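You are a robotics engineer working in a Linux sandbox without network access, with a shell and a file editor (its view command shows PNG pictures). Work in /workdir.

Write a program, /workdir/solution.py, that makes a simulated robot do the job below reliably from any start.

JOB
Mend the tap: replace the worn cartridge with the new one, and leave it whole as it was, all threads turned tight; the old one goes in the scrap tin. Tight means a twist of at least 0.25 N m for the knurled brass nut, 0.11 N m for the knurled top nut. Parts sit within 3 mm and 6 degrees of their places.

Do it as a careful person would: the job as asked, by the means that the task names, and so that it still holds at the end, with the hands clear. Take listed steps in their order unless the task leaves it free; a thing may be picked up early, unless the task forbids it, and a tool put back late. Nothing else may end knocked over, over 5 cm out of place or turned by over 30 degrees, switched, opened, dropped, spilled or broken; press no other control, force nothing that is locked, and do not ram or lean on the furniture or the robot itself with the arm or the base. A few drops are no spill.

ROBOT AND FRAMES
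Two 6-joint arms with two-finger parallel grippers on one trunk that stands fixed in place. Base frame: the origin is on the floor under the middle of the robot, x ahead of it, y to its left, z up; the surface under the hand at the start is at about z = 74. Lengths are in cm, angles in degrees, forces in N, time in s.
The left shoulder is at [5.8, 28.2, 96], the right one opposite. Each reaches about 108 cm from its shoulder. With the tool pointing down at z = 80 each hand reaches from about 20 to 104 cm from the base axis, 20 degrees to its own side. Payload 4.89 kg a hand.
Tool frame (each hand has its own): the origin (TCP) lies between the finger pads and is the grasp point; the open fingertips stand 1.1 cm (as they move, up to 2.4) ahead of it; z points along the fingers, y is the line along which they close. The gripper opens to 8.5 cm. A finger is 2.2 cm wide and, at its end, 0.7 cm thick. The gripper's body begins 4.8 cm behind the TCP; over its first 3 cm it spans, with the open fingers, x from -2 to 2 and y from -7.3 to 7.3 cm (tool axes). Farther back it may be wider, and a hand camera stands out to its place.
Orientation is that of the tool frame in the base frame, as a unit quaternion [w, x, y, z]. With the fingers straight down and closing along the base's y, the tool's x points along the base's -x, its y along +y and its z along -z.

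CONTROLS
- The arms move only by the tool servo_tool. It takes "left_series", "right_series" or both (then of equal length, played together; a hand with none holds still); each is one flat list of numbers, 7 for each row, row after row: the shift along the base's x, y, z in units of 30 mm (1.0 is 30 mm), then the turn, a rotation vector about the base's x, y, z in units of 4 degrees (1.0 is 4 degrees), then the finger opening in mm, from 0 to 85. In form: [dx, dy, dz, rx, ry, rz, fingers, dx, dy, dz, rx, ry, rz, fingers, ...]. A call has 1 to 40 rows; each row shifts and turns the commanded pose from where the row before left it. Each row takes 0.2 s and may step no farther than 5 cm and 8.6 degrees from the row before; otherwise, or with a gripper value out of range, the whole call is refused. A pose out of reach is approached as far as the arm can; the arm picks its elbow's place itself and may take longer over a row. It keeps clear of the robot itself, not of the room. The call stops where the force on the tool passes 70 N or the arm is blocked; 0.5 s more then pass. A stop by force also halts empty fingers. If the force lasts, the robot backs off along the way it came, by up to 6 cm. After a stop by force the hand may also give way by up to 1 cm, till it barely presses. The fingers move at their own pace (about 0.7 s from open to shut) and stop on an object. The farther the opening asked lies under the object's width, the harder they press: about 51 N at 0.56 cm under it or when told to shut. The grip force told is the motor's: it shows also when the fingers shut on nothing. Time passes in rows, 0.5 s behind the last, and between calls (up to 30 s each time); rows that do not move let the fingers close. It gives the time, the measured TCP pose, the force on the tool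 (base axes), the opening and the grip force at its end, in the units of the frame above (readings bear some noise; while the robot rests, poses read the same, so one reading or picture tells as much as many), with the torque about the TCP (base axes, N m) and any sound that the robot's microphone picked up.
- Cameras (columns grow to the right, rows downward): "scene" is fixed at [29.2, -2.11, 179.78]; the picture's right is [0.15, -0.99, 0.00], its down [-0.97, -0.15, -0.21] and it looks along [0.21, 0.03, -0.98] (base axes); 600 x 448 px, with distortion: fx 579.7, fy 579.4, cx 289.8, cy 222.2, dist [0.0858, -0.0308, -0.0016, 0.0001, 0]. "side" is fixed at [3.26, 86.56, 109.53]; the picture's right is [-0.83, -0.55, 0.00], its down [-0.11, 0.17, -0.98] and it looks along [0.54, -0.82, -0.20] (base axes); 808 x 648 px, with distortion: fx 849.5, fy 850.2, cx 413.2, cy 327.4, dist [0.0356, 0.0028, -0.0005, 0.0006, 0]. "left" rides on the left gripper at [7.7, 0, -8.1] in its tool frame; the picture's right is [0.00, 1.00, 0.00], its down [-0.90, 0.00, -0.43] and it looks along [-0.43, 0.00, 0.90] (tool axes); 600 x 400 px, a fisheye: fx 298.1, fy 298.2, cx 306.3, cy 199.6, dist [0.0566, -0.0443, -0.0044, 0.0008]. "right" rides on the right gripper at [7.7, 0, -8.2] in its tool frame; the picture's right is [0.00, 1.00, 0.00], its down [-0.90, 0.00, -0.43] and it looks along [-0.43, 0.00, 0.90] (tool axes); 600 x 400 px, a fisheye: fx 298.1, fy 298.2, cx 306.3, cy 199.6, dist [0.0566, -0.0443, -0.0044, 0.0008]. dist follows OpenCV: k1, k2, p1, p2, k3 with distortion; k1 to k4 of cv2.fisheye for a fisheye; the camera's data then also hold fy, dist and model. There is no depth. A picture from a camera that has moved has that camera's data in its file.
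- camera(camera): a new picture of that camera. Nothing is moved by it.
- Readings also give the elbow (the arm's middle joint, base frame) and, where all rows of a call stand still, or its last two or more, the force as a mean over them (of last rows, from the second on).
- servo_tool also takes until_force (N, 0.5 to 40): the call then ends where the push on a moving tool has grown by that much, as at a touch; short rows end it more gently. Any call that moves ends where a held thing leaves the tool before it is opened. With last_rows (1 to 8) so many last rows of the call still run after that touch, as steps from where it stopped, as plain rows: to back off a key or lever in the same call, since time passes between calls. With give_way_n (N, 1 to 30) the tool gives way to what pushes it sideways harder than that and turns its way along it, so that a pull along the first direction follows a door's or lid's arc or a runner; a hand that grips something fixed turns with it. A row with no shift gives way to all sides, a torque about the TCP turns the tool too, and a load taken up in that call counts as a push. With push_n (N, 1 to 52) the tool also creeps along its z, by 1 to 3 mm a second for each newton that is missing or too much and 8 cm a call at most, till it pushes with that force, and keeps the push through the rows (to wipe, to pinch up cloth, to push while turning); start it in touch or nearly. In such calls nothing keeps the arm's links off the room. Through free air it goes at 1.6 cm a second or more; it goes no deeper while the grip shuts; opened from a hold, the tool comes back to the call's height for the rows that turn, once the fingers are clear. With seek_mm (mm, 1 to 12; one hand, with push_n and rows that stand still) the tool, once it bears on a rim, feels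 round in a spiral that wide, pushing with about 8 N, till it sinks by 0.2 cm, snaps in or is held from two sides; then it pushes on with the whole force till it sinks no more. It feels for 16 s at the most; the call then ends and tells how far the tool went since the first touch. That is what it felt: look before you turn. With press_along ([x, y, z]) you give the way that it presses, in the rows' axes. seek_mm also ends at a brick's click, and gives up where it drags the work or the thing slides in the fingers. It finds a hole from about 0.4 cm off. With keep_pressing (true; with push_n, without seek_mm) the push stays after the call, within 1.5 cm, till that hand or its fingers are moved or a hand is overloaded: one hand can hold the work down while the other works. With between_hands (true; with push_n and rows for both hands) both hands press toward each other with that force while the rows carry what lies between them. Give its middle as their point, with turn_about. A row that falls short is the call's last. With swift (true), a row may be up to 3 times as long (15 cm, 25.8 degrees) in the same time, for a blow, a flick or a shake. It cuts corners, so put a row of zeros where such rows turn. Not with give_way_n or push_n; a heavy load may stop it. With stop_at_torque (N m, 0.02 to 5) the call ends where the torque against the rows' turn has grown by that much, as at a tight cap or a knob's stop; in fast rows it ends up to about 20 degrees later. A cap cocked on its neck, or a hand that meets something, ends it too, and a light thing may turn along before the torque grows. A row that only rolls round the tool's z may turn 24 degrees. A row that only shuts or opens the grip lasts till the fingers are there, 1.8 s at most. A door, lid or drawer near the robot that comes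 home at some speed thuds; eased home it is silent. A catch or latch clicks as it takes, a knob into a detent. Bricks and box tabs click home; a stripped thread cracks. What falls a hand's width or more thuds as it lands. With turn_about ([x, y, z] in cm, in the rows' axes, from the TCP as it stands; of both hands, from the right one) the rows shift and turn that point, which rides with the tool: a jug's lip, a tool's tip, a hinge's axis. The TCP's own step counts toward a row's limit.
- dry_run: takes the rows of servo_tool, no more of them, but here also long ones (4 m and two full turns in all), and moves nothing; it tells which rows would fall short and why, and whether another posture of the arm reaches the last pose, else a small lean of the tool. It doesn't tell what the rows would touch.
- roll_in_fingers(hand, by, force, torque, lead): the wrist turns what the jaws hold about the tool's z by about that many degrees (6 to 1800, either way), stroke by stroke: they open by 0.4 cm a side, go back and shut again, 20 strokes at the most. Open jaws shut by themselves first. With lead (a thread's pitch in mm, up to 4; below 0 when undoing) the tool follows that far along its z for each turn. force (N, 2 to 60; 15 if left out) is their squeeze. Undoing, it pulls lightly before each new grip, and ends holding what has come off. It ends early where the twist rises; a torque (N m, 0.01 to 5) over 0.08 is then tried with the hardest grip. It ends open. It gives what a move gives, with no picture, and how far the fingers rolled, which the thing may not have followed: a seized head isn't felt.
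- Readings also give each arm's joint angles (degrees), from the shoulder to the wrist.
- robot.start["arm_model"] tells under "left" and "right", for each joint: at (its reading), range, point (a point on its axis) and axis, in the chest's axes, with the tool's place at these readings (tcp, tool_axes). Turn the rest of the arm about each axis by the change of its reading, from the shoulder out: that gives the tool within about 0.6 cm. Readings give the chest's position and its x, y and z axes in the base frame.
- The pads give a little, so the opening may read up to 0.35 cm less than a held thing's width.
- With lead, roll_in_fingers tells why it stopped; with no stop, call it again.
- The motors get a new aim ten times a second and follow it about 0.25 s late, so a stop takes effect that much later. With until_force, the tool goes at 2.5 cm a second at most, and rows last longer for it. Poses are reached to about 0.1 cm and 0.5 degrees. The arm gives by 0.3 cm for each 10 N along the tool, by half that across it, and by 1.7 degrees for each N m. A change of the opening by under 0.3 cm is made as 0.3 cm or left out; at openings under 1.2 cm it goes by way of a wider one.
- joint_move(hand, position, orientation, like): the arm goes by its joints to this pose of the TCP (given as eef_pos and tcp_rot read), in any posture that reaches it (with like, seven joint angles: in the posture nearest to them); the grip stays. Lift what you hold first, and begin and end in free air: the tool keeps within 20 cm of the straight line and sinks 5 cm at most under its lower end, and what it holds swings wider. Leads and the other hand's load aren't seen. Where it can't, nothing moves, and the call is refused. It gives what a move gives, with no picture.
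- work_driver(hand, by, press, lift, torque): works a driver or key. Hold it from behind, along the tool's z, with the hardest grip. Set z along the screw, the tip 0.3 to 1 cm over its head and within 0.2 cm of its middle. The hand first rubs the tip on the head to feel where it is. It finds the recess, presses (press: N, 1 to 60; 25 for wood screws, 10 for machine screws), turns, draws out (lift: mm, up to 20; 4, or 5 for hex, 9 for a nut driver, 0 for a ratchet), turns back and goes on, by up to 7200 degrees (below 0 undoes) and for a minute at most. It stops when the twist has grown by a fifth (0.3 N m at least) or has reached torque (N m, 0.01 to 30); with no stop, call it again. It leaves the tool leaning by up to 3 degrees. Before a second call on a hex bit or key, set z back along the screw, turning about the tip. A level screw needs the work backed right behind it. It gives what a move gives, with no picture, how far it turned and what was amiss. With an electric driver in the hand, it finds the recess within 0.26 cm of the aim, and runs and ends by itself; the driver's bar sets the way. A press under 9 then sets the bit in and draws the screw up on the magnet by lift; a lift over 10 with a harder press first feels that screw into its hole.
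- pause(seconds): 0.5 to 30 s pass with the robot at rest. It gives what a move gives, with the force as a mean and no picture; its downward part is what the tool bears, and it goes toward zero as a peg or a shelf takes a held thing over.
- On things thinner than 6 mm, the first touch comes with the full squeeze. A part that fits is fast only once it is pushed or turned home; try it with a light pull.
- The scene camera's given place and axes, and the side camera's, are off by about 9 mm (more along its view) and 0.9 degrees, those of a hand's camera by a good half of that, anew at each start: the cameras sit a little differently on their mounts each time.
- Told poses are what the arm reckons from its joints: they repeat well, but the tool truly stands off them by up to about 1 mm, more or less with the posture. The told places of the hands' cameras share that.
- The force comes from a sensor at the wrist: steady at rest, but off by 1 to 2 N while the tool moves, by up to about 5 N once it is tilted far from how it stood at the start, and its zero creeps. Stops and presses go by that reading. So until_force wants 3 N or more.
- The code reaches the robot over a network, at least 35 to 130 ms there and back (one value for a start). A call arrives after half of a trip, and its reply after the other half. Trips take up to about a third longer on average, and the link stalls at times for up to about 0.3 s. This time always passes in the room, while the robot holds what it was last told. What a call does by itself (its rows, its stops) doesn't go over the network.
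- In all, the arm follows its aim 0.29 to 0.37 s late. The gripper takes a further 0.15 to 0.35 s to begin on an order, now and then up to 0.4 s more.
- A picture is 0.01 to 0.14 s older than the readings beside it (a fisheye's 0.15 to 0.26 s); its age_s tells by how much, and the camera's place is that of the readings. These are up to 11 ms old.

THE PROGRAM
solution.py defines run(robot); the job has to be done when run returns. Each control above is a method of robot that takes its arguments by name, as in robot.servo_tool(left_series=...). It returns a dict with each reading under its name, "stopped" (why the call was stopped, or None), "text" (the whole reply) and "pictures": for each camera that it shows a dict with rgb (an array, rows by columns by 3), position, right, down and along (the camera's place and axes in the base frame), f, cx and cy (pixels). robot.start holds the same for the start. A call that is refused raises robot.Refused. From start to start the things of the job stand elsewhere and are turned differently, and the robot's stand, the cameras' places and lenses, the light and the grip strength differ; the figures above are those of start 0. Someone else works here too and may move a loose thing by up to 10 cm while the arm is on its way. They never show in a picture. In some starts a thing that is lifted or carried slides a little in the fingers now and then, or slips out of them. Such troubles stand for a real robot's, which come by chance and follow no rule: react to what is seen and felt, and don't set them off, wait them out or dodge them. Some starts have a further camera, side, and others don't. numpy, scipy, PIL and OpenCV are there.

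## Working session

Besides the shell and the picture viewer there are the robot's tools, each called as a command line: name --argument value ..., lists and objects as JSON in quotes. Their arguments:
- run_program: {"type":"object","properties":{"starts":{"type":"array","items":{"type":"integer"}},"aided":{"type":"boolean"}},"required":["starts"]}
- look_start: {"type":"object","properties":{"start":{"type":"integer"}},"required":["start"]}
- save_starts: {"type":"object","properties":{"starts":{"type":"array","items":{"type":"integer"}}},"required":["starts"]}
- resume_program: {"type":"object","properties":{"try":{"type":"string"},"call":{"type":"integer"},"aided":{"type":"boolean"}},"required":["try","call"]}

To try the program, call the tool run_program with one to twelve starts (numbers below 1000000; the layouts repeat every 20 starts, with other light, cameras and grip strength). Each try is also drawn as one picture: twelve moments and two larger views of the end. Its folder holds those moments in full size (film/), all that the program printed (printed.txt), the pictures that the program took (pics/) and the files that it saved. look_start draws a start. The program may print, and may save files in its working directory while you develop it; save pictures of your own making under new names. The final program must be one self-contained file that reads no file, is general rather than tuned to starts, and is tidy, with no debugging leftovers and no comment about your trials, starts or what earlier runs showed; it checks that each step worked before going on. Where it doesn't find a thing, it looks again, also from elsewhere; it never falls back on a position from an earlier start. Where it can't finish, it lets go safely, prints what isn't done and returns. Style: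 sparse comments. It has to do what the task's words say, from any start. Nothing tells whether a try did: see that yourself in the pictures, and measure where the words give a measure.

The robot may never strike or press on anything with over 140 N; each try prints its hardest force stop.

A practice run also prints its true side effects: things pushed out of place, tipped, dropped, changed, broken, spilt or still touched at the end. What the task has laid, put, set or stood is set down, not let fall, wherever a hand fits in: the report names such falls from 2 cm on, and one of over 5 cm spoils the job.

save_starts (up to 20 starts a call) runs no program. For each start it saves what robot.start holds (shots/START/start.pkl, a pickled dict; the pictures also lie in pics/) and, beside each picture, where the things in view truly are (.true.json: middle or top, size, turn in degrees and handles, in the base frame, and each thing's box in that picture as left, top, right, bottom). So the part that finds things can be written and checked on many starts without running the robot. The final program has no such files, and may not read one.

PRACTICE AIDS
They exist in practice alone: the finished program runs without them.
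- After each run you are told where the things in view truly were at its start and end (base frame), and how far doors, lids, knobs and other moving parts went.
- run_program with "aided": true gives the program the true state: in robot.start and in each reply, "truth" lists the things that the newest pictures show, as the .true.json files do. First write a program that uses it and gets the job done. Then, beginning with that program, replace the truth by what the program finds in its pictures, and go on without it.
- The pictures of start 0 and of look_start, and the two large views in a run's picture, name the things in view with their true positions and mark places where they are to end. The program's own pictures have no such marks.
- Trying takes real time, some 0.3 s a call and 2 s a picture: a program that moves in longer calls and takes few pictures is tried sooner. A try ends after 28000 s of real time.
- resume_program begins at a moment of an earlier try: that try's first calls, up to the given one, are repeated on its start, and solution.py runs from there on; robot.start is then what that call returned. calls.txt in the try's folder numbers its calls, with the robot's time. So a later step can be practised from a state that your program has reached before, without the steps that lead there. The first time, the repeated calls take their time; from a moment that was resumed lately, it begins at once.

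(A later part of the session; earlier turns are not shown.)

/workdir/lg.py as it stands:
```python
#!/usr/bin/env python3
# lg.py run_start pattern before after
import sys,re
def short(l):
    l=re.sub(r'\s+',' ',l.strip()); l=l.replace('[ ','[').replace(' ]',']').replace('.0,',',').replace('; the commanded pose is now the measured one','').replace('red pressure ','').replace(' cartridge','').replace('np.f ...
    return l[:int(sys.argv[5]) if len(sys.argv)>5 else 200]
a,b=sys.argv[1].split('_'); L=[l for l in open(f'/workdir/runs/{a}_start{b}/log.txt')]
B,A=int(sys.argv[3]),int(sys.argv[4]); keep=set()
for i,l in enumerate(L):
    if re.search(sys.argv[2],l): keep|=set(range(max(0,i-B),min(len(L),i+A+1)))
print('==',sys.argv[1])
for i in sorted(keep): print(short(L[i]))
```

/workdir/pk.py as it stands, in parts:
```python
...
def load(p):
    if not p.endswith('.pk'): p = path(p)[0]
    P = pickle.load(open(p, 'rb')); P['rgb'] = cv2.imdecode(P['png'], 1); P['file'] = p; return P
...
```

```bash
cd /workdir && python3 lg.py 026_156 'INJECT|SETBACK|inspect|drag|rearrange|perched|nook|suspect|FAILED|STEP' 0 0 170 | head -120
```

```text
== 026_156
[0.0] STEP look the bench over
[51.2] STEP take off the top nut
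[159.7] STEP take off the handle
[193.5] STEP take off the dome
[219.2] SETBACK it slipped out of the fingers
[230.5] suspect dome [70.26 -3.] 0.90 [69.87 -2.99 73.95] 1.06 0.62
[230.5] suspect dome [72.76 -0.5] 0.31 [69.89 -2.98 73.92] 0.68 0.62
[230.5] suspect dome [70.26 -6.5] 0.29 [69.89 -2.99 73.92] 0.88 0.62
[230.5] suspect dome [68.76 0.25] 0.27 [69.81 -2.94 74.06] 2.25 0.61
[230.5] suspect dome [73.51 -4.5] 0.26 [70.65 -3.28 76.5] 147.73 0.38
[230.5] suspect dome [66.76 -3.] 0.26 [70.08 -3.19 76.12] 171.97 0.57
[248.8] inspect dome [69.9 -2.99 73.99] (([69.91, -2.97, 74.01]), ([-0.01, -0.01, 1.]), (2.1505163490933783)) 0.63
[248.8] STEP take off the brass nut
[365.1] STEP take off the pressure ring
[398.0] STEP put the worn in the scrap tin
[425.1] INJECT worn [-4.26 -12.26 15.91 25.54 0.04]
[425.1] SETBACK it slipped out of the fingers
[434.6] suspect worn [71.51 -11.25] 0.56 [71.56 -10.73 75.77] 81.22 0.39
[434.6] suspect worn [71.01 -14.75] 0.43 [71.47 -10.49 76.13] 82.93 0.40
[434.6] suspect worn [70.76 -20.25] 0.23 [66.61 -18.44 74.88] 77.05 0.29
[434.6] suspect worn [78.01 -11.75] 0.12 [73.65 -11.58 75.14] 68.06 0.27
[434.6] suspect worn [74.51 -13.25] 0.11 [73.64 -11.58 75.14] 68.13 0.27
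[434.6] suspect worn [75.51 -21.] 0.09 [71.23 -23.71 72.65] 80.41 0.29
[458.2] inspect worn [71.04 -13.95 74.34] (([71.44, -10.57, 76.14]), ([-0.15, -0.98, 0.09]), (58.149867501024474)) 0.46
[458.2] STEP fit the new
[489.9] inspect new [69.69 5.66 73.99] (([69.68, 5.55, 74.1]), ([0. , 0.02, 1.]), (-0.6185573526046696)) 0.47
[489.9] drag new [69.68 5.6 85.69 -105. 0.] [-2.5 4.33 0.]
[530.4] inspect new [67.18 9.93 73.99] (([65.44, 11.8 , 75.64]), ([0.09, -0.99, -0.05]), (-26.44005551035582)) 0.15
[530.4] SETBACK the new is not where it was
[543.0] suspect new [63.01 3.5] 1.00 [64.5 3.49 75.83] 91.10 0.55
[543.0] suspect new [59.51 3.75] 0.32 [64.5 3.49 75.84] 91.00 0.55
[543.0] suspect new [69.76 6.] 0.25 [71.32 3.7 75.78] 90.34 0.27
[543.0] suspect new [61.51 6.75] 0.19 [64.49 3.5 75.78] 90.18 0.53
[543.0] suspect new [65.51 6.] 0.18 [60.44 3.52 75.49] 81.85 0.41
[543.0] suspect new [61.01 0.5] 0.16 [64.51 3.44 75.84] 92.00 0.52
[566.2] inspect new [61.2 3.52 73.99] (([64.49, 3.51, 75.74]), ([-1. , 0.01, 0.01]), (2.764012965826252)) 0.56
[586.6] inspect new [61.19 3.53 73.99] (([64.5 , 3.49, 75.73]), ([-1. , 0.01, 0.01]), (73.83667862770182)) 0.56
[586.6] rearrange new 0 [61.73 3.51 76.55 179.53 -45.] [(0, 0, 6.5)] [66.7 10. 76.76 0. 44.68]
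[626.5] inspect new [67.51 10. 73.99] (([67.4 , 9.99, 74.06]), ([-0., -0., 1.]), (-4.048398585788212)) 0.46
[648.5] SETBACK it slipped out of the fingers
[657.2] suspect new [67.76 13.] 1.00 [67.83 11.58 75.52] 88.21 0.59
[657.2] suspect new [67.51 16.5] 0.94 [67.84 11.59 75.51] 87.72 0.59
[657.2] suspect new [61.51 4.25] 0.35 [62.01 0.13 75.36] 87.13 0.23
[657.2] suspect new [65.01 4.5] 0.29 [69.69 3.09 73.95] 16.96 0.27
[657.2] suspect new [67.51 20.] 0.22 [67.37 22.38 75.85] 91.59 0.28
[657.2] suspect new [71.26 13.] 0.16 [67.39 11.44 75.66] 80.73 0.31
[680.8] inspect new [67.54 14.87 73.99] (([67.79, 11.55, 75.7]), ([-0.08, 1. , 0.01]), (-10.028330064431621)) 0.57
[700.5] inspect new [67.52 14.84 73.99] (([67.79, 11.55, 75.71]), ([-0.08, 1. , 0.01]), (-3.8257971248912184)) 0.57
[700.5] rearrange new 90 [67.69 12.8 76.9 -85.38 -15.] [([0.14, -1.68, 6.28])] [85.51 -29.53 76.92 -90. -14.51]
[746.8] inspect new [85.51 -27.5 73.99] (([85.45, -30.86, 75.66]), ([0.01, 1. , 0.01]), (-15.699974881483204)) 0.54
[746.8] rearrange new 0 [85.48 -28.09 76.49 89.39 -45.] [(0, 0, 6.5)] [65.32 8.9 76.77 -30. 44.24]
[787.7] inspect new [66.01 8.5 73.99] (([65.91, 8.58, 74.07]), ([-0., -0., 1.]), (153.923033552853)) 0.44
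[845.3] STEP fit the pressure ring
[878.9] STEP fit the brass nut
[998.5] STEP fit the dome
[1024.4] INJECT dome [-0.38 -4.49 18.07 -66.74 -0.16]
[1024.4] SETBACK it slipped out of the fingers
[1033.5] suspect dome [80.76 -13.5] 0.72 [80.2 -13.46 73.91] 8.86 0.50
[1033.5] suspect dome [83.26 -11.] 0.24 [80.22 -13.44 73.9] 8.94 0.50
[1033.5] suspect dome [78.51 -16.25] 0.23 [80.26 -13.46 73.82] 8.88 0.50
[1033.5] suspect dome [70.76 -2.75] 0.20 [74.64 0.19 76.78] 90.43 0.25
[1033.5] suspect dome [79.26 -10.25] 0.19 [80.74 -13.65 75.88] 167.77 0.47
[1033.5] suspect dome [82.26 -16.75] 0.14 [81.84 -13.63 76.55] 81.91 0.31
[1053.1] inspect dome [80.41 -13.56 73.99] (([80.48, -13.6 , 74.06]), ([0., -0., 1.]), (4.804940098145377)) 0.60
[1073.9] inspect dome [80.49 -13.6 73.99] (([80.48, -13.59, 74.03]), ([0., 0., 1.]), (-0.6642679592404276)) 0.61
[1073.9] drag dome [80.49 -13.59 79.44 -150. 0.] [1.25 2.17 0.]
[1116.3] inspect dome [81.74 -11.42 73.99] (([80.68, -13.65, 77.04]), ([-0.01, 0.01, -1.]), (-175.5816411468696)) 0.52
[1116.3] drag dome [80.36 -13.38 79.44 -150. 0.] [5.66 -5.66 0.]
[1159.9] inspect dome [86.33 -19.3 73.99] (([87.51, -19.36, 76.88]), ([-0.99, 0.1 , -0.02]), (-106.62853714546124)) 0.22
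[1159.9] SETBACK the dome is not where it was
[1170.9] suspect dome [86.01 -18.] 0.59 [81.51 -15.93 76.91] 104.13 0.34
[1170.9] suspect dome [80.51 -13.25] 0.23 [81.64 -16.09 77.] 177.02 0.47
[1170.9] suspect dome [84.51 -21.25] 0.18 [86.14 -22.86 76.5] 91.62 0.26
[1170.9] suspect dome [88.51 -15.5] 0.18 [85.76 -12.03 76.54] 89.29 0.28
[1170.9] suspect dome [88.26 -20.75] 0.16 [86.25 -17.68 76.61] 90.28 0.25
[1170.9] suspect dome [82.51 -18.25] 0.15 [81.75 -16.14 76.82] 178.71 0.49
[1189.4] inspect dome [82.78 -16.69 73.99] (([81.8 , -16.17, 77.04]), ([-0.01, -0. , -1.]), (179.05878494452304)) 0.55
[1207.6] inspect dome [87.11 -12.74 73.99] (([89.16, -14.85, 76.42]), ([-0.97, 0.25, 0.05]), (-81.51478482337359)) 0.21
[1226.1] inspect dome [86.33 -19.3 73.99] (([87.55, -19.14, 76.73]), ([-0.99, 0.14, 0.01]), (-68.98211056491122)) 0.22
[1243.4] perched dome (([77.99, 3. , 81.97]), (1.3492328018929367), (-177.82493701191518)) 0.35
[1249.9] suspect dome [86.26 -18.] 0.58 [85.1 -16.14 76.2] 90.83 0.27
[1249.9] suspect dome [80.76 -14.5] 0.30 [81.88 -16.21 76.63] 178.84 0.48
[1249.9] suspect dome [88.51 -15.25] 0.18 [85.04 -17.48 76.11] 91.38 0.28
[1249.9] suspect dome [84.01 -20.75] 0.17 [83.57 -22.76 75.59] 77.05 0.28
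[1249.9] suspect dome [84.26 -15.] 0.15 [81.88 -16.22 76.62] 179.33 0.48
[1249.9] suspect dome [87.76 -21.25] 0.14 [83.34 -22.51 76.31] 82.11 0.27
[1269.1] inspect dome [86.62 -16.2 73.99] (([85.67, -17.45, 76.78]), ([1. , -0.01, -0.02]), (12.907142505366146)) 0.21
[1287.8] inspect dome [85.05 -22.92 73.99] (([84.16, -23.53, 75.41]), ([0.97, -0.01, 0.25]), (153.109451059054)) 0.19
[1305.7] inspect dome [86.33 -19.3 73.99] (([87.53, -19.33, 76.86]), ([-0.99, 0.13, -0.]), (84.71150401507566)) 0.24
[1323.7] nook dome [70.01 3. 73.99] (([69.74, 1.74, 75.98]), (89.93853780810765)) 0.21
[1341.8] nook dome [85.01 3. 73.99] (([81.47, 0.04, 76.83]), (92.04351180016737)) 0.24
[1360.5] nook dome [72.01 -14.75 73.99] (([72.82, -12.57, 76.81]), (92.96046771686392)) 0.24
[1370.6] nook dome [77.25 15.1 73.99] (([73.63, 16.1 , 76.2]), (83.69922147402622)) 0.27
[1378.1] inspect dome [73.14 17.54 73.99] (([74.58, 18.43, 76.22]), ([-0.59, 0.8 , 0.1]), (-7.618499860267515)) 0.24
[1378.1] SETBACK the dome is not to be seen
[1386.6] suspect dome [86.26 -18.] 0.58 [81.12 -15.79 77.59] 116.65 0.28
[1386.6] suspect dome [80.51 -13.25] 0.22 [81.67 -16.08 77.02] 177.32 0.48
[1386.6] suspect dome [84.01 -20.75] 0.20 [83.41 -22.59 76.77] 88.62 0.25
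[1386.6] suspect dome [88.76 -15.5] 0.16 [86.88 -12.59 75.61] 178.04 0.30
[1386.6] suspect dome [87.76 -21.25] 0.14 [84.29 -22.59 76.16] 100.02 0.27
[1386.6] suspect dome [82.76 -17.25] 0.14 [81.78 -16.16 76.82] 179.15 0.49
[1404.4] inspect dome [82.43 -16.17 73.99] (([81.81, -16.17, 77.04]), ([-0., -0., -1.]), (179.3507360366608)) 0.55
[1423.4] inspect dome [84.94 -22.59 73.99] (([83.83, -23.33, 76.71]), ([1. , 0.06, 0.01]), (-147.01544935315417)) 0.17
[1442.5] inspect dome [86.33 -19.3 73.99] (([84.46, -17.78, 76.71]), ([1. , -0.06, -0.05]), (-17.05732817816115)) 0.22
[1459.2] perched dome (([77.97, 3.03, 82.02]), (1.4168497706660907), (-177.4692529396222)) 0.34
[1465.9] suspect dome [86.26 -18.] 0.59 [85.05 -17.44 76.04] 91.60 0.27
[1465.9] suspect dome [80.76 -14.5] 0.31 [81.95 -16.26 76.57] 179.71 0.50
[1465.9] suspect dome [88.51 -15.25] 0.18 [85.05 -17.44 76.09] 91.27 0.27
[1465.9] suspect dome [84.01 -20.75] 0.18 [83.35 -22.44 76.48] 83.29 0.27
[1465.9] suspect dome [84.26 -15.] 0.16 [81.93 -16.26 76.57] 179.74 0.50
[1465.9] suspect dome [81.76 -18.] 0.15 [81.95 -16.26 76.55] 179.94 0.49
[1485.8] inspect dome [86.57 -17.51 73.99] (([87.56, -19.24, 76.88]), ([-0.99, 0.15, 0.02]), (62.46925207346489)) 0.23
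[1503.9] inspect dome [86.57 -17.51 73.99] (([84.41, -17.65, 76.63]), ([0.99, -0.1 , -0.03]), (51.28159619394437)) 0.24
[1523.0] inspect dome [86.33 -19.3 73.99] (([87.56, -19.28, 76.88]), ([-0.99, 0.12, -0.]), (-112.55255223927185)) 0.22
[1542.0] nook dome [70.01 3. 73.99] (([69.65, 3.61, 76.57]), (174.814328996519)) 0.20
[1558.7] nook dome [85.01 3. 73.99] (([81.48, 0.04, 76.7]), (91.0181596068765)) 0.26
[1577.4] nook dome [72.01 -14.75 73.99] (([72.37, -13.05, 76.51]), (93.45077130545894)) 0.27
[1587.1] nook dome [77.33 15.08 73.99] (([73.75, 17.49, 76.3]), (79.28188609908659)) 0.31
[1595.8] inspect dome [73.11 18.84 73.99] (([73.65, 16.53, 76.13]), ([-0.42, 0.88, 0.23]), (-67.23136079364086)) 0.20
```

```bash
cd /workdir && grep -n 'pic' runs/026_start156/log.txt | awk -F']' '{print}' | sed -n '1,400p' | grep -E 'dome|new|handle' | cut -c1-330 | sed -e 's/  */ /g' | sed -n 1,200p | grep -E '\(' | tail -32
```

```text
2:[ 6.1] pic 000_find_tap [ 45.97 -15.98 115.97 0.02 20.15] new cartridge(69.8, 5.5, 78.6, 42.0, 0) handle(74.7, 3.0, 86.0, -90.0, 0) dome(78.0, 3.0, 83.3, -90.0, 0) top nut(78.0, 3.0, 87.7, -90.0, 0)
37:[ 147.1] pic 018_gripped_top [ 78. 3. 90.13 120.1 0.36] handle(74.7, 3.0, 86.0, -90.0, 1) top nut(78.0, 3.0, 88.3, 30.0, 0)
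52:[ 186.7] pic 024_carried_handle [ 87.23 -12.23 79.87 60.16 0.08] handle(85.0, -14.5, 78.3, -45.0, 1)
55:[ 198.0] pic 025_overview [ 63.41 18.05 111.99 0.1 8.26] handle(85.0, -14.5, 74.9, -45.0, 0)
64:[ 212.7] pic 028_gripped_dome [78.03 3. 84.53 15.06 0.14] brass nut(78.0, 3.0, 83.0, -90.0, 0)
69:[ 225.8] pic 029_overview [ 63.48 18.11 112.03 0.13 8.26] dome(69.9, -3.0, 75.5, -57.0, 0)
181:[ 519.8] pic 064_close_looks_new [ 65.72 12.55 83.91 -59.9 20.25] new cartridge(59.9, 4.4, 75.7, -90.0, 90)
182:[ 522.6] pic 065_close_looks_new [64.2 9.91 83.97 0.39 20.17] new cartridge(59.9, 3.4, 75.6, -90.0, 90)
216:[ 599.8] pic 079_gripped_new [ 61.75 3.53 76.52 179.64 -44.92] new cartridge(59.9, 3.4, 75.6, -91.0, 90)
217:[ 608.3] pic 080_carried_new [66.59 10.01 80.18 0.11 44.67] new cartridge(67.5, 10.1, 82.0, 131.0, 0)
219:[ 617.9] pic 081_close_looks_new [ 65.93 12.68 83.97 -59.99 19.93] new cartridge(67.5, 10.1, 78.6, 131.0, 0)
228:[ 646.7] pic 087_gripped_new [67.5 9.98 81.06 26.49 0.19] new cartridge(67.5, 10.0, 78.7, 131.0, 0)
231:[ 652.5] pic 088_overview [ 63.38 18.01 111.99 0.1 7.91] new cartridge(67.5, 16.1, 75.7, -176.0, 90)
260:[ 720.5] pic 099_gripped_new [ 67.67 12.85 76.95 -85.32 -15.05] new cartridge(67.5, 16.2, 75.6, -176.0, 90)
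261:[ 728.5] pic 100_carried_new [ 85.41 -29.53 80.41 -89.86 -14.45] new cartridge(85.5, -26.2, 79.1, -179.0, 91)
263:[ 737.1] pic 101_close_looks_new [ 85.43 -24.41 84.02 -90.11 19.87] new cartridge(85.6, -26.2, 75.6, 180.0, 90)
269:[ 761.3] pic 105_gripped_new [ 85.45 -28.08 76.47 89.77 -45.33] new cartridge(85.6, -26.2, 75.6, 179.0, 90)
270:[ 770.3] pic 106_carried_new [ 65.2 8.94 80.19 -29.96 44.08] new cartridge(65.9, 8.4, 82.0, 15.0, 1)
272:[ 779.2] pic 107_close_looks_new [ 64.36 11.17 84.02 -59.52 19.86] new cartridge(65.9, 8.4, 78.6, 15.0, 0)
281:[ 808.8] pic 113_gripped_new [65.86 8.63 81.08 44.56 -0.11] new cartridge(65.9, 8.5, 78.7, 15.0, 0)
282:[ 817.0] pic 114_slide [ 78.03 2.98 93.25 -59.84 0.45] new cartridge(77.9, 3.0, 90.8, -90.0, 1)
288:[ 845.3] pic 115_after_new [ 78.02 2.95 92.16 -59.75 -0.26] new cartridge(77.9, 3.0, 83.1, -90.0, 0)
309:[ 878.9] pic 122_after_pressure [78.09 3.01 92.17 15.17 -0.21] new cartridge(77.9, 3.0, 83.2, -90.0, 0) red pressure ring(78.0, 3.0, 83.3, -90.0, 0)
345:[ 998.5] pic 129_after_brass [77.96 2.98 92.18 7.22 -0.11] new cartridge(77.9, 3.0, 83.1, -90.0, 0) brass nut(78.0, 3.0, 83.0, 129.0, 0)
363:[1028.8] pic 135_overview [ 63.45 18.07 112.02 0.12 8.26] handle(85.3, -14.7, 74.9, -39.0, 0) dome(80.5, -13.6, 75.5, -97.0, 0) worn cartridge(70.7, -15.1, 76.4, -9.0, 85)
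395:[1150.3] pic 150_close_looks_dome [ 86.26 -16.15 83.9 -89.92 20.03] handle(86.7, -15.2, 74.9, -5.0, 0) dome(81.8, -16.2, 75.5, -98.0, 180) scrap tin(71.9, -14.9, 75.4, -90.0, 0)
```

```bash
cd /workdir && python3 - <<'E'
import pk,glob
for f in sorted(glob.glob('runs/026_start156/1[3-5]*.pk')):
    P=pk.load(f)
    d=[t for t in P['truth'] if 'dome' in t['name']]
    print(f[-30:], round(P['clock']), [(t['centre'],t['yaw'],t.get('tilt')) for t in d])
print(d, [t for t in P['truth']][:3])
E
python3 pk.py 4 0.6 026_156/138 026_156/139 026_156/140 026_156/141 026_156/146 026_156/147 026_156/148 026_156/149 026_156/150 026_156/151 026_156/152 026_156/153
```

```text
s/026_start156/130_overview.pk 1002 [([69.9, -3.0, 75.5], -57.0, 0)]
s/026_start156/131_overview.pk 1005 [([69.9, -3.0, 75.5], -57.0, 0)]
s/026_start156/132_overview.pk 1007 [([69.9, -3.0, 75.5], -57.0, 0)]
/026_start156/133_take_dome.pk 1011 [([69.9, -3.0, 75.5], -57.0, 0)]
6_start156/134_gripped_dome.pk 1018 [([69.9, -3.0, 75.5], -57.0, 0)]
s/026_start156/135_overview.pk 1029 [([80.5, -13.6, 75.5], -97.0, 0)]
s/026_start156/136_overview.pk 1031 [([80.5, -13.6, 75.5], -97.0, 0)]
s/026_start156/137_overview.pk 1034 [([80.5, -13.6, 75.5], -97.0, 0)]
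art156/138_close_looks_dome.pk 1042 [([80.5, -13.6, 75.5], -97.0, 0)]
art156/139_close_looks_dome.pk 1046 [([80.5, -13.6, 75.5], -97.0, 0)]
art156/140_close_looks_dome.pk 1050 [([80.5, -13.6, 75.5], -97.0, 0)]
art156/141_close_looks_dome.pk 1053 [([80.5, -13.6, 75.5], -97.0, 0)]
art156/142_close_looks_dome.pk 1063 [([80.5, -13.6, 75.5], -97.0, 0)]
art156/143_close_looks_dome.pk 1067 [([80.5, -13.6, 75.5], -97.0, 0)]
art156/144_close_looks_dome.pk 1071 [([80.5, -13.6, 75.5], -97.0, 0)]
art156/145_close_looks_dome.pk 1074 [([80.5, -13.6, 75.5], -97.0, 0)]
art156/146_close_looks_dome.pk 1106 []
art156/147_close_looks_dome.pk 1110 []
art156/148_close_looks_dome.pk 1114 []
art156/149_close_looks_dome.pk 1116 []
art156/150_close_looks_dome.pk 1150 [([81.8, -16.2, 75.5], -98.0, 180)]
art156/151_close_looks_dome.pk 1154 [([81.8, -16.2, 75.5], -98.0, 180)]
art156/152_close_looks_dome.pk 1158 [([81.8, -16.2, 75.5], -98.0, 180)]
art156/153_close_looks_dome.pk 1160 [([81.8, -16.2, 75.5], -98.0, 180)]
s/026_start156/154_overview.pk 1166 [([81.8, -16.2, 75.5], -98.0, 180)]
s/026_start156/155_overview.pk 1168 [([81.8, -16.2, 75.5], -98.0, 180)]
s/026_start156/156_overview.pk 1171 [([81.8, -16.2, 75.5], -98.0, 180)]
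art156/157_close_looks_dome.pk 1180 [([81.8, -16.2, 75.5], -98.0, 180)]
art156/158_close_looks_dome.pk 1183 [([81.8, -16.2, 75.5], -98.0, 180)]
art156/159_close_looks_dome.pk 1187 [([81.8, -16.2, 75.5], -98.0, 180)]
[{'name': 'chrome dome', 'centre': [81.8, -16.2, 75.5], 'size': [5.4, 5.4, 3.0], 'yaw': -98.0, 'tilt': 180, 'foot_top_z': [74.0, 77.0]}] [{'name': 'new cartridge', 'centre': [77.9, 3.0, 83.1], 'size': [3.5, 3.8, 9.3], 'yaw': -90.0, 'tilt': 0, 'foot_top_z': [78.5, 87.8]}, {'name': 'chrome handle', 'centre': [86.7, -15.2, 74.9], 'size': [4.0, 10.5, 1.8], 'yaw': -5.0, 'tilt': 0, 'foot_top_z': [74.0, 75.8]}, {'name': 'knurled brass nut', 'centre': [78.0, 3.0, 83.0], 'size': [4.7, 4.7, 2.1], 'yaw': 129.0, 'tilt': 0, 'foot_top_z': [82.0, 84.1]}]
```

View /workdir/v/m.png

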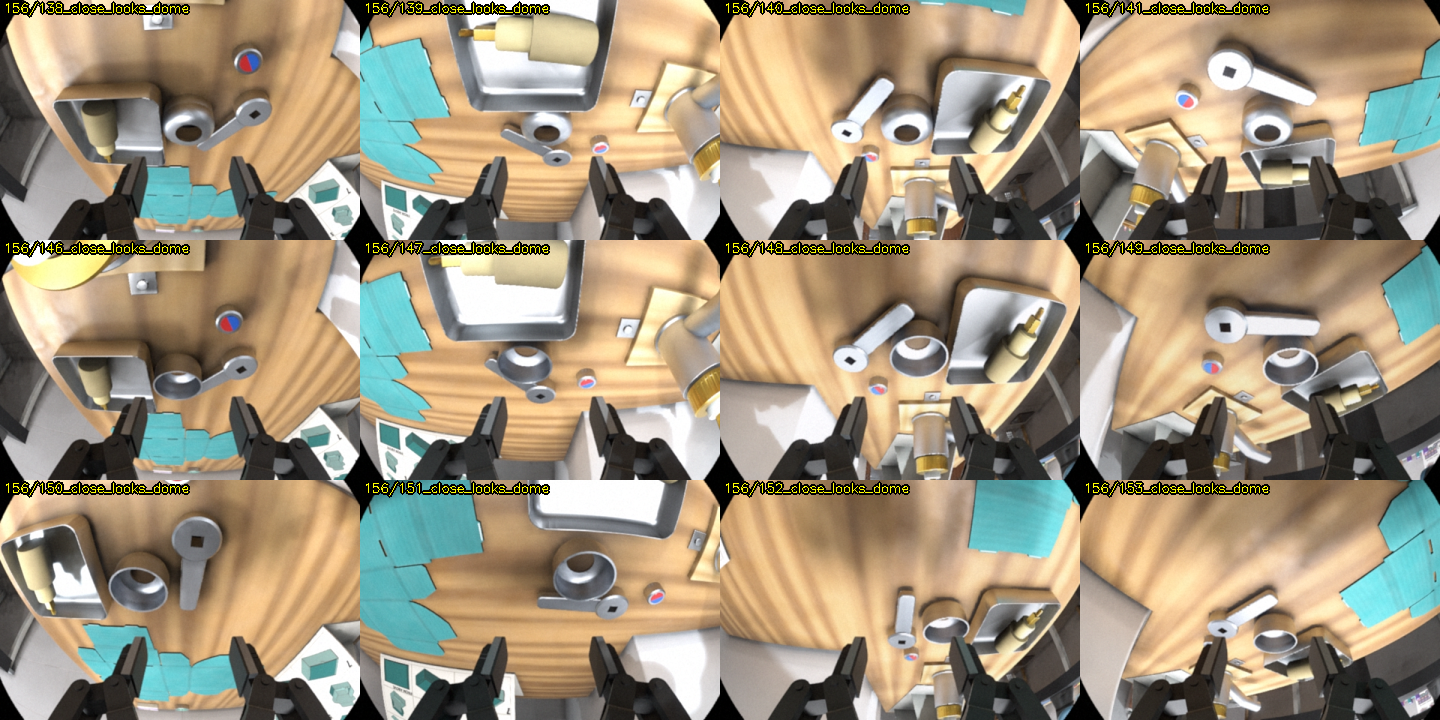

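```bash
cd /workdir && grep -c INJECT runs/026*/log.txt; grep -H -A8 ' drag ' runs/*/log.txt | grep -E 'drag|inspect' | sed -e 's/  */ /g' -e 's/np.float64//g' -e 's/array//g' | cut -c1-190 | head -60
```

```text
runs/026_start140/log.txt:3
runs/026_start141/log.txt:1
runs/026_start143/log.txt:3
runs/026_start145/log.txt:2
runs/026_start146/log.txt:3
runs/026_start148/log.txt:1
runs/026_start150/log.txt:0
runs/026_start152/log.txt:3
runs/026_start156/log.txt:2
runs/026_start158/log.txt:3
runs/022_start0/log.txt:[ 206.3] STEP drag top
runs/022_start0/log.txt:[ 231.1] drag top nut [ 68.82 -3.29 77.86 -105. 0. ] [-4. -6.93 0. ]
runs/022_start0/log.txt:[ 256.6] drag ok True
runs/022_start0/log.txt:[ 256.6] STEP drag handle
runs/022_start0/log.txt:[ 302.3] drag handle [ 62.56 -7.42 78.16 -135. 0. ] [ 2.07 -7.73 0. ]
runs/022_start0/log.txt:[ 333.1] drag ok True
runs/022_start13/log.txt:[ 184.7] STEP drag top
runs/022_start13/log.txt:[ 208.3] drag top nut [ 70.54 23.15 77.9 -165. 0. ] [-5.66 5.66 0. ]
runs/022_start13/log.txt:[ 236.1] drag ok True
runs/022_start13/log.txt:[ 236.1] STEP drag handle
runs/022_start13/log.txt:[ 260.7] drag handle [ 86.81 2.79 78.2 -135. 0. ] [-3.54 -3.54 0. ]
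runs/022_start13/log.txt:[ 286.8] drag ok True
runs/022_start9/log.txt:[ 187.3] STEP drag top
runs/022_start9/log.txt:[ 208.5] drag top nut [ 76.91 -0.05 78.01 -180. 0. ] [-7.73 -2.07 0. ]
runs/022_start9/log.txt:[ 236.7] drag ok True
runs/022_start9/log.txt:[ 236.7] STEP drag handle
runs/022_start9/log.txt:[ 261.9] drag handle [ 76.2 24.17 78.31 -150. 0. ] [-4.83 1.29 0. ]
runs/022_start9/log.txt:[ 291.7] drag ok True
runs/026_start141/log.txt:[ 480.7] drag new cartridge [97.43 -4.26 80.01 15. 20. ] [-5.66 -5.66 0. ]
runs/026_start141/log.txt-[ 517.1] inspect new cartridge [92.42 -8.7 74.04] (([90.63, -4.25, 75.72]), ([ 0. , -1. , 0.01]), (19.540961564584705)) 0.16
runs/026_start141/log.txt:[ 568.4] drag new cartridge [97.09 -3.66 80.13 15. 20. ] [-4. -6.93 0. ]
runs/026_start141/log.txt-[ 607.8] inspect new cartridge [ 93.71 -10.46 74.04] (([ 94.13, -12.28, 76.5 ]), ([ 0.16, 0.98, -0.15]), (122.15928073724821)) 0.17
runs/026_start141/log.txt:[ 657.2] drag new cartridge [97.41 -4.08 80.17 15. 20. ] [-5.66 -5.66 0. ]
runs/026_start141/log.txt-[ 694.5] inspect new cartridge [92.41 -9.59 74.04] (([ 90.62, -14.03, 76. ]), ([0.08, 1. , 0.01]), (-169.6269315662126)) 0.16
runs/026_start141/log.txt:[ 745.5] drag new cartridge [97.43 -4.26 80.1 15. 20. ] [-5.66 -5.66 0. ]
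runs/026_start141/log.txt-[ 782.0] inspect new cartridge [92.47 -9.73 74.04] (([ 91.24, -14.43, 75.75]), ([-0.13, 0.99, -0.01]), (25.568007703902943)) 0.15
runs/026_start141/log.txt:[ 812.2] drag new cartridge [97.28 -4.61 80.07 15. 20. ] [-5.66 -5.66 0. ]
runs/026_start141/log.txt-[ 848.5] inspect new cartridge [ 92.3 -10.08 74.04] (([ 91.07, -14.71, 75.67]), ([-0.04, 1. , 0.02]), (-39.62691667665392)) 0.15
runs/026_start141/log.txt:[ 883.0] drag new cartridge [97.04 -4.81 80.08 0. 20. ] [-5.66 -5.66 0. ]
runs/026_start141/log.txt-[ 918.9] inspect new cartridge [ 92.1 -10.51 74.04] (([ 91.43, -14.77, 75.59]), ([-0.35, 0.94, 0.02]), (12.041097958043249)) 0.15
runs/026_start152/log.txt:[ 445.9] drag worn cartridge [ 94.14 9.87 79.78 -135. -40. ] [-2.5 -4.33 0. ]
runs/026_start152/log.txt-[ 478.0] inspect worn cartridge [92.92 6.59 74.05] (([89.62, 9.13, 76.7 ]), ([ 0.55, -0.83, -0.11]), (-79.12190823489979)) 0.26
runs/026_start152/log.txt:[ 539.4] drag worn cartridge [ 93.5 9.32 80.27 -135. -40. ] [-1.29 -4.83 0. ]
runs/026_start152/log.txt-[ 571.4] inspect worn cartridge [93.35 5.44 74.05] (([90.48, 9.47, 75.56]), ([ 0.76, -0.61, 0.21]), (-166.50913438055233)) 0.30
runs/026_start152/log.txt:[ 571.4] drag worn cartridge [ 92.6 6.85 80.81 -165. -20. ] [ 0. -2.5 0. ]
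runs/026_start152/log.txt-[ 601.1] inspect worn cartridge [93. 4.97 74.05] (([94.93, 9.8 , 75.84]), ([-0.03, -1. , -0. ]), (-2.7125836451981336)) 0.24
runs/026_start152/log.txt:[ 624.6] drag worn cartridge [ 92.89 8.16 80.04 -150. -20. ] [-0.65 -2.41 0. ]
runs/026_start152/log.txt-[ 656.9] inspect worn cartridge [92.96 6.13 74.05] (([90.98, 9.95, 75.67]), ([ 0.81, -0.58, -0. ]), (52.44669688019249)) 0.49
runs/026_start152/log.txt:[ 656.9] drag worn cartridge [ 93. 7.67 80.05 -150. -20. ] [-1.25 -2.17 0. ]
runs/026_start152/log.txt-[ 687.9] inspect worn cartridge [92.41 5.86 74.05] (([90.78, 9.47, 75.72]), ([ 0.81, -0.59, 0.01]), (65.22268533858292)) 0.44
runs/026_start152/log.txt:[ 687.9] drag worn cartridge [ 92.69 7.37 80.12 -165. -20. ] [-0.65 -2.41 0. ]
runs/026_start152/log.txt-[ 716.9] inspect worn cartridge [92.81 5.12 74.05] (([91.01, 8.99, 75.5 ]), ([ 0.8 , -0.6 , 0.01]), (126.15248632603871)) 0.45
runs/026_start152/log.txt:[ 716.9] drag worn cartridge [ 92.84 6.8 79.92 -165. -20. ] [-1.25 -2.17 0. ]
runs/026_start152/log.txt-[ 751.9] inspect worn cartridge [92.4 4.83 74.05] (([90.49, 8.48, 75.82]), ([ 0.81, -0.58, -0.01]), (29.702295107264092)) 0.45
runs/026_start152/log.txt:[ 751.9] drag worn cartridge [ 92.39 6.57 80.17 -180. -20. ] [ 0. -2.5 0. ]
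runs/026_start152/log.txt-[ 785.5] inspect worn cartridge [93.17 4.05 74.05] (([96.4 , 6.53, 75.89]), ([-0.87, -0.2 , 0.44]), (8.779912194858632)) 0.29
runs/026_start152/log.txt:[ 824.7] drag worn cartridge [ 93.91 7.71 80.09 -150. -20. ] [-1.77 -1.77 0. ]
runs/026_start152/log.txt-[ 851.9] inspect worn cartridge [93.2 6.02 74.05] (([91.95, 9.42, 75.7 ]), ([ 0.81, -0.59, 0.01]), (63.15796467788362)) 0.52
runs/026_start152/log.txt:[ 851.9] drag worn cartridge [ 93.95 7.13 80.11 -150. -20. ] [-1.77 -1.77 0. ]
runs/026_start152/log.txt-[ 880.9] inspect worn cartridge [92.85 5.7 74.05] (([91.62, 9.19, 75.7 ]), ([ 0.8 , -0.59, 0.01]), (55.668448536552916)) 0.48
runs/026_start152/log.txt:[ 880.9] drag worn cartridge [ 93.43 6.96 80.1 -165. -20. ] [-1.25 -2.17 0. ]
runs/026_start152/log.txt-[ 909.4] inspect worn cartridge [93.02 5.07 74.05] (([91.53, 8.7 , 75.53]), ([ 0.8 , -0.6 , 0.02]), (62.98559887808479)) 0.49
runs/026_start152/log.txt:[ 909.4] drag worn cartridge [ 93.22 6.6 79.97 -180. -20. ] [-1.25 -2.17 0. ]
runs/026_start152/log.txt-[ 937.5] inspect worn cartridge [92.93 4.57 74.05] (([91.42, 8.28, 75.45]), ([ 0.8 , -0.61, 0.01]), (-161.6844314434138)) 0.46
runs/026_start152/log.txt:[ 937.5] drag worn cartridge [ 93.19 6.27 79.88 -180. -20. ] [-1.25 -2.17 0. ]
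runs/026_start152/log.txt-[ 971.4] inspect worn cartridge [92.8 4.12 74.05] (([90.46, 6.97, 75.77]), ([ 0.85, -0.52, 0. ]), (-122.85816703122681)) 0.43
runs/026_start152/log.txt:[ 971.4] drag worn cartridge [ 92.41 5.17 80.16 -180. -20. ] [-0.65 -2.41 0. ]
runs/026_start152/log.txt-[1012.4] inspect worn cartridge [92.62 2.82 74.05] (([90.55, 6.42, 75.72]), ([ 0.85, -0.52, 0.01]), (88.4609492704266)) 0.42
runs/026_start156/log.txt:[ 489.9] drag new cartridge [ 69.68 5.6 85.69 -105. 0. ] [-2.5 4.33 0. ]
runs/026_start156/log.txt-[ 530.4] inspect new cartridge [67.18 9.93 73.99] (([65.44, 11.8 , 75.64]), ([ 0.09, -0.99, -0.05]), (-26.44005551035582)) 0.15
```

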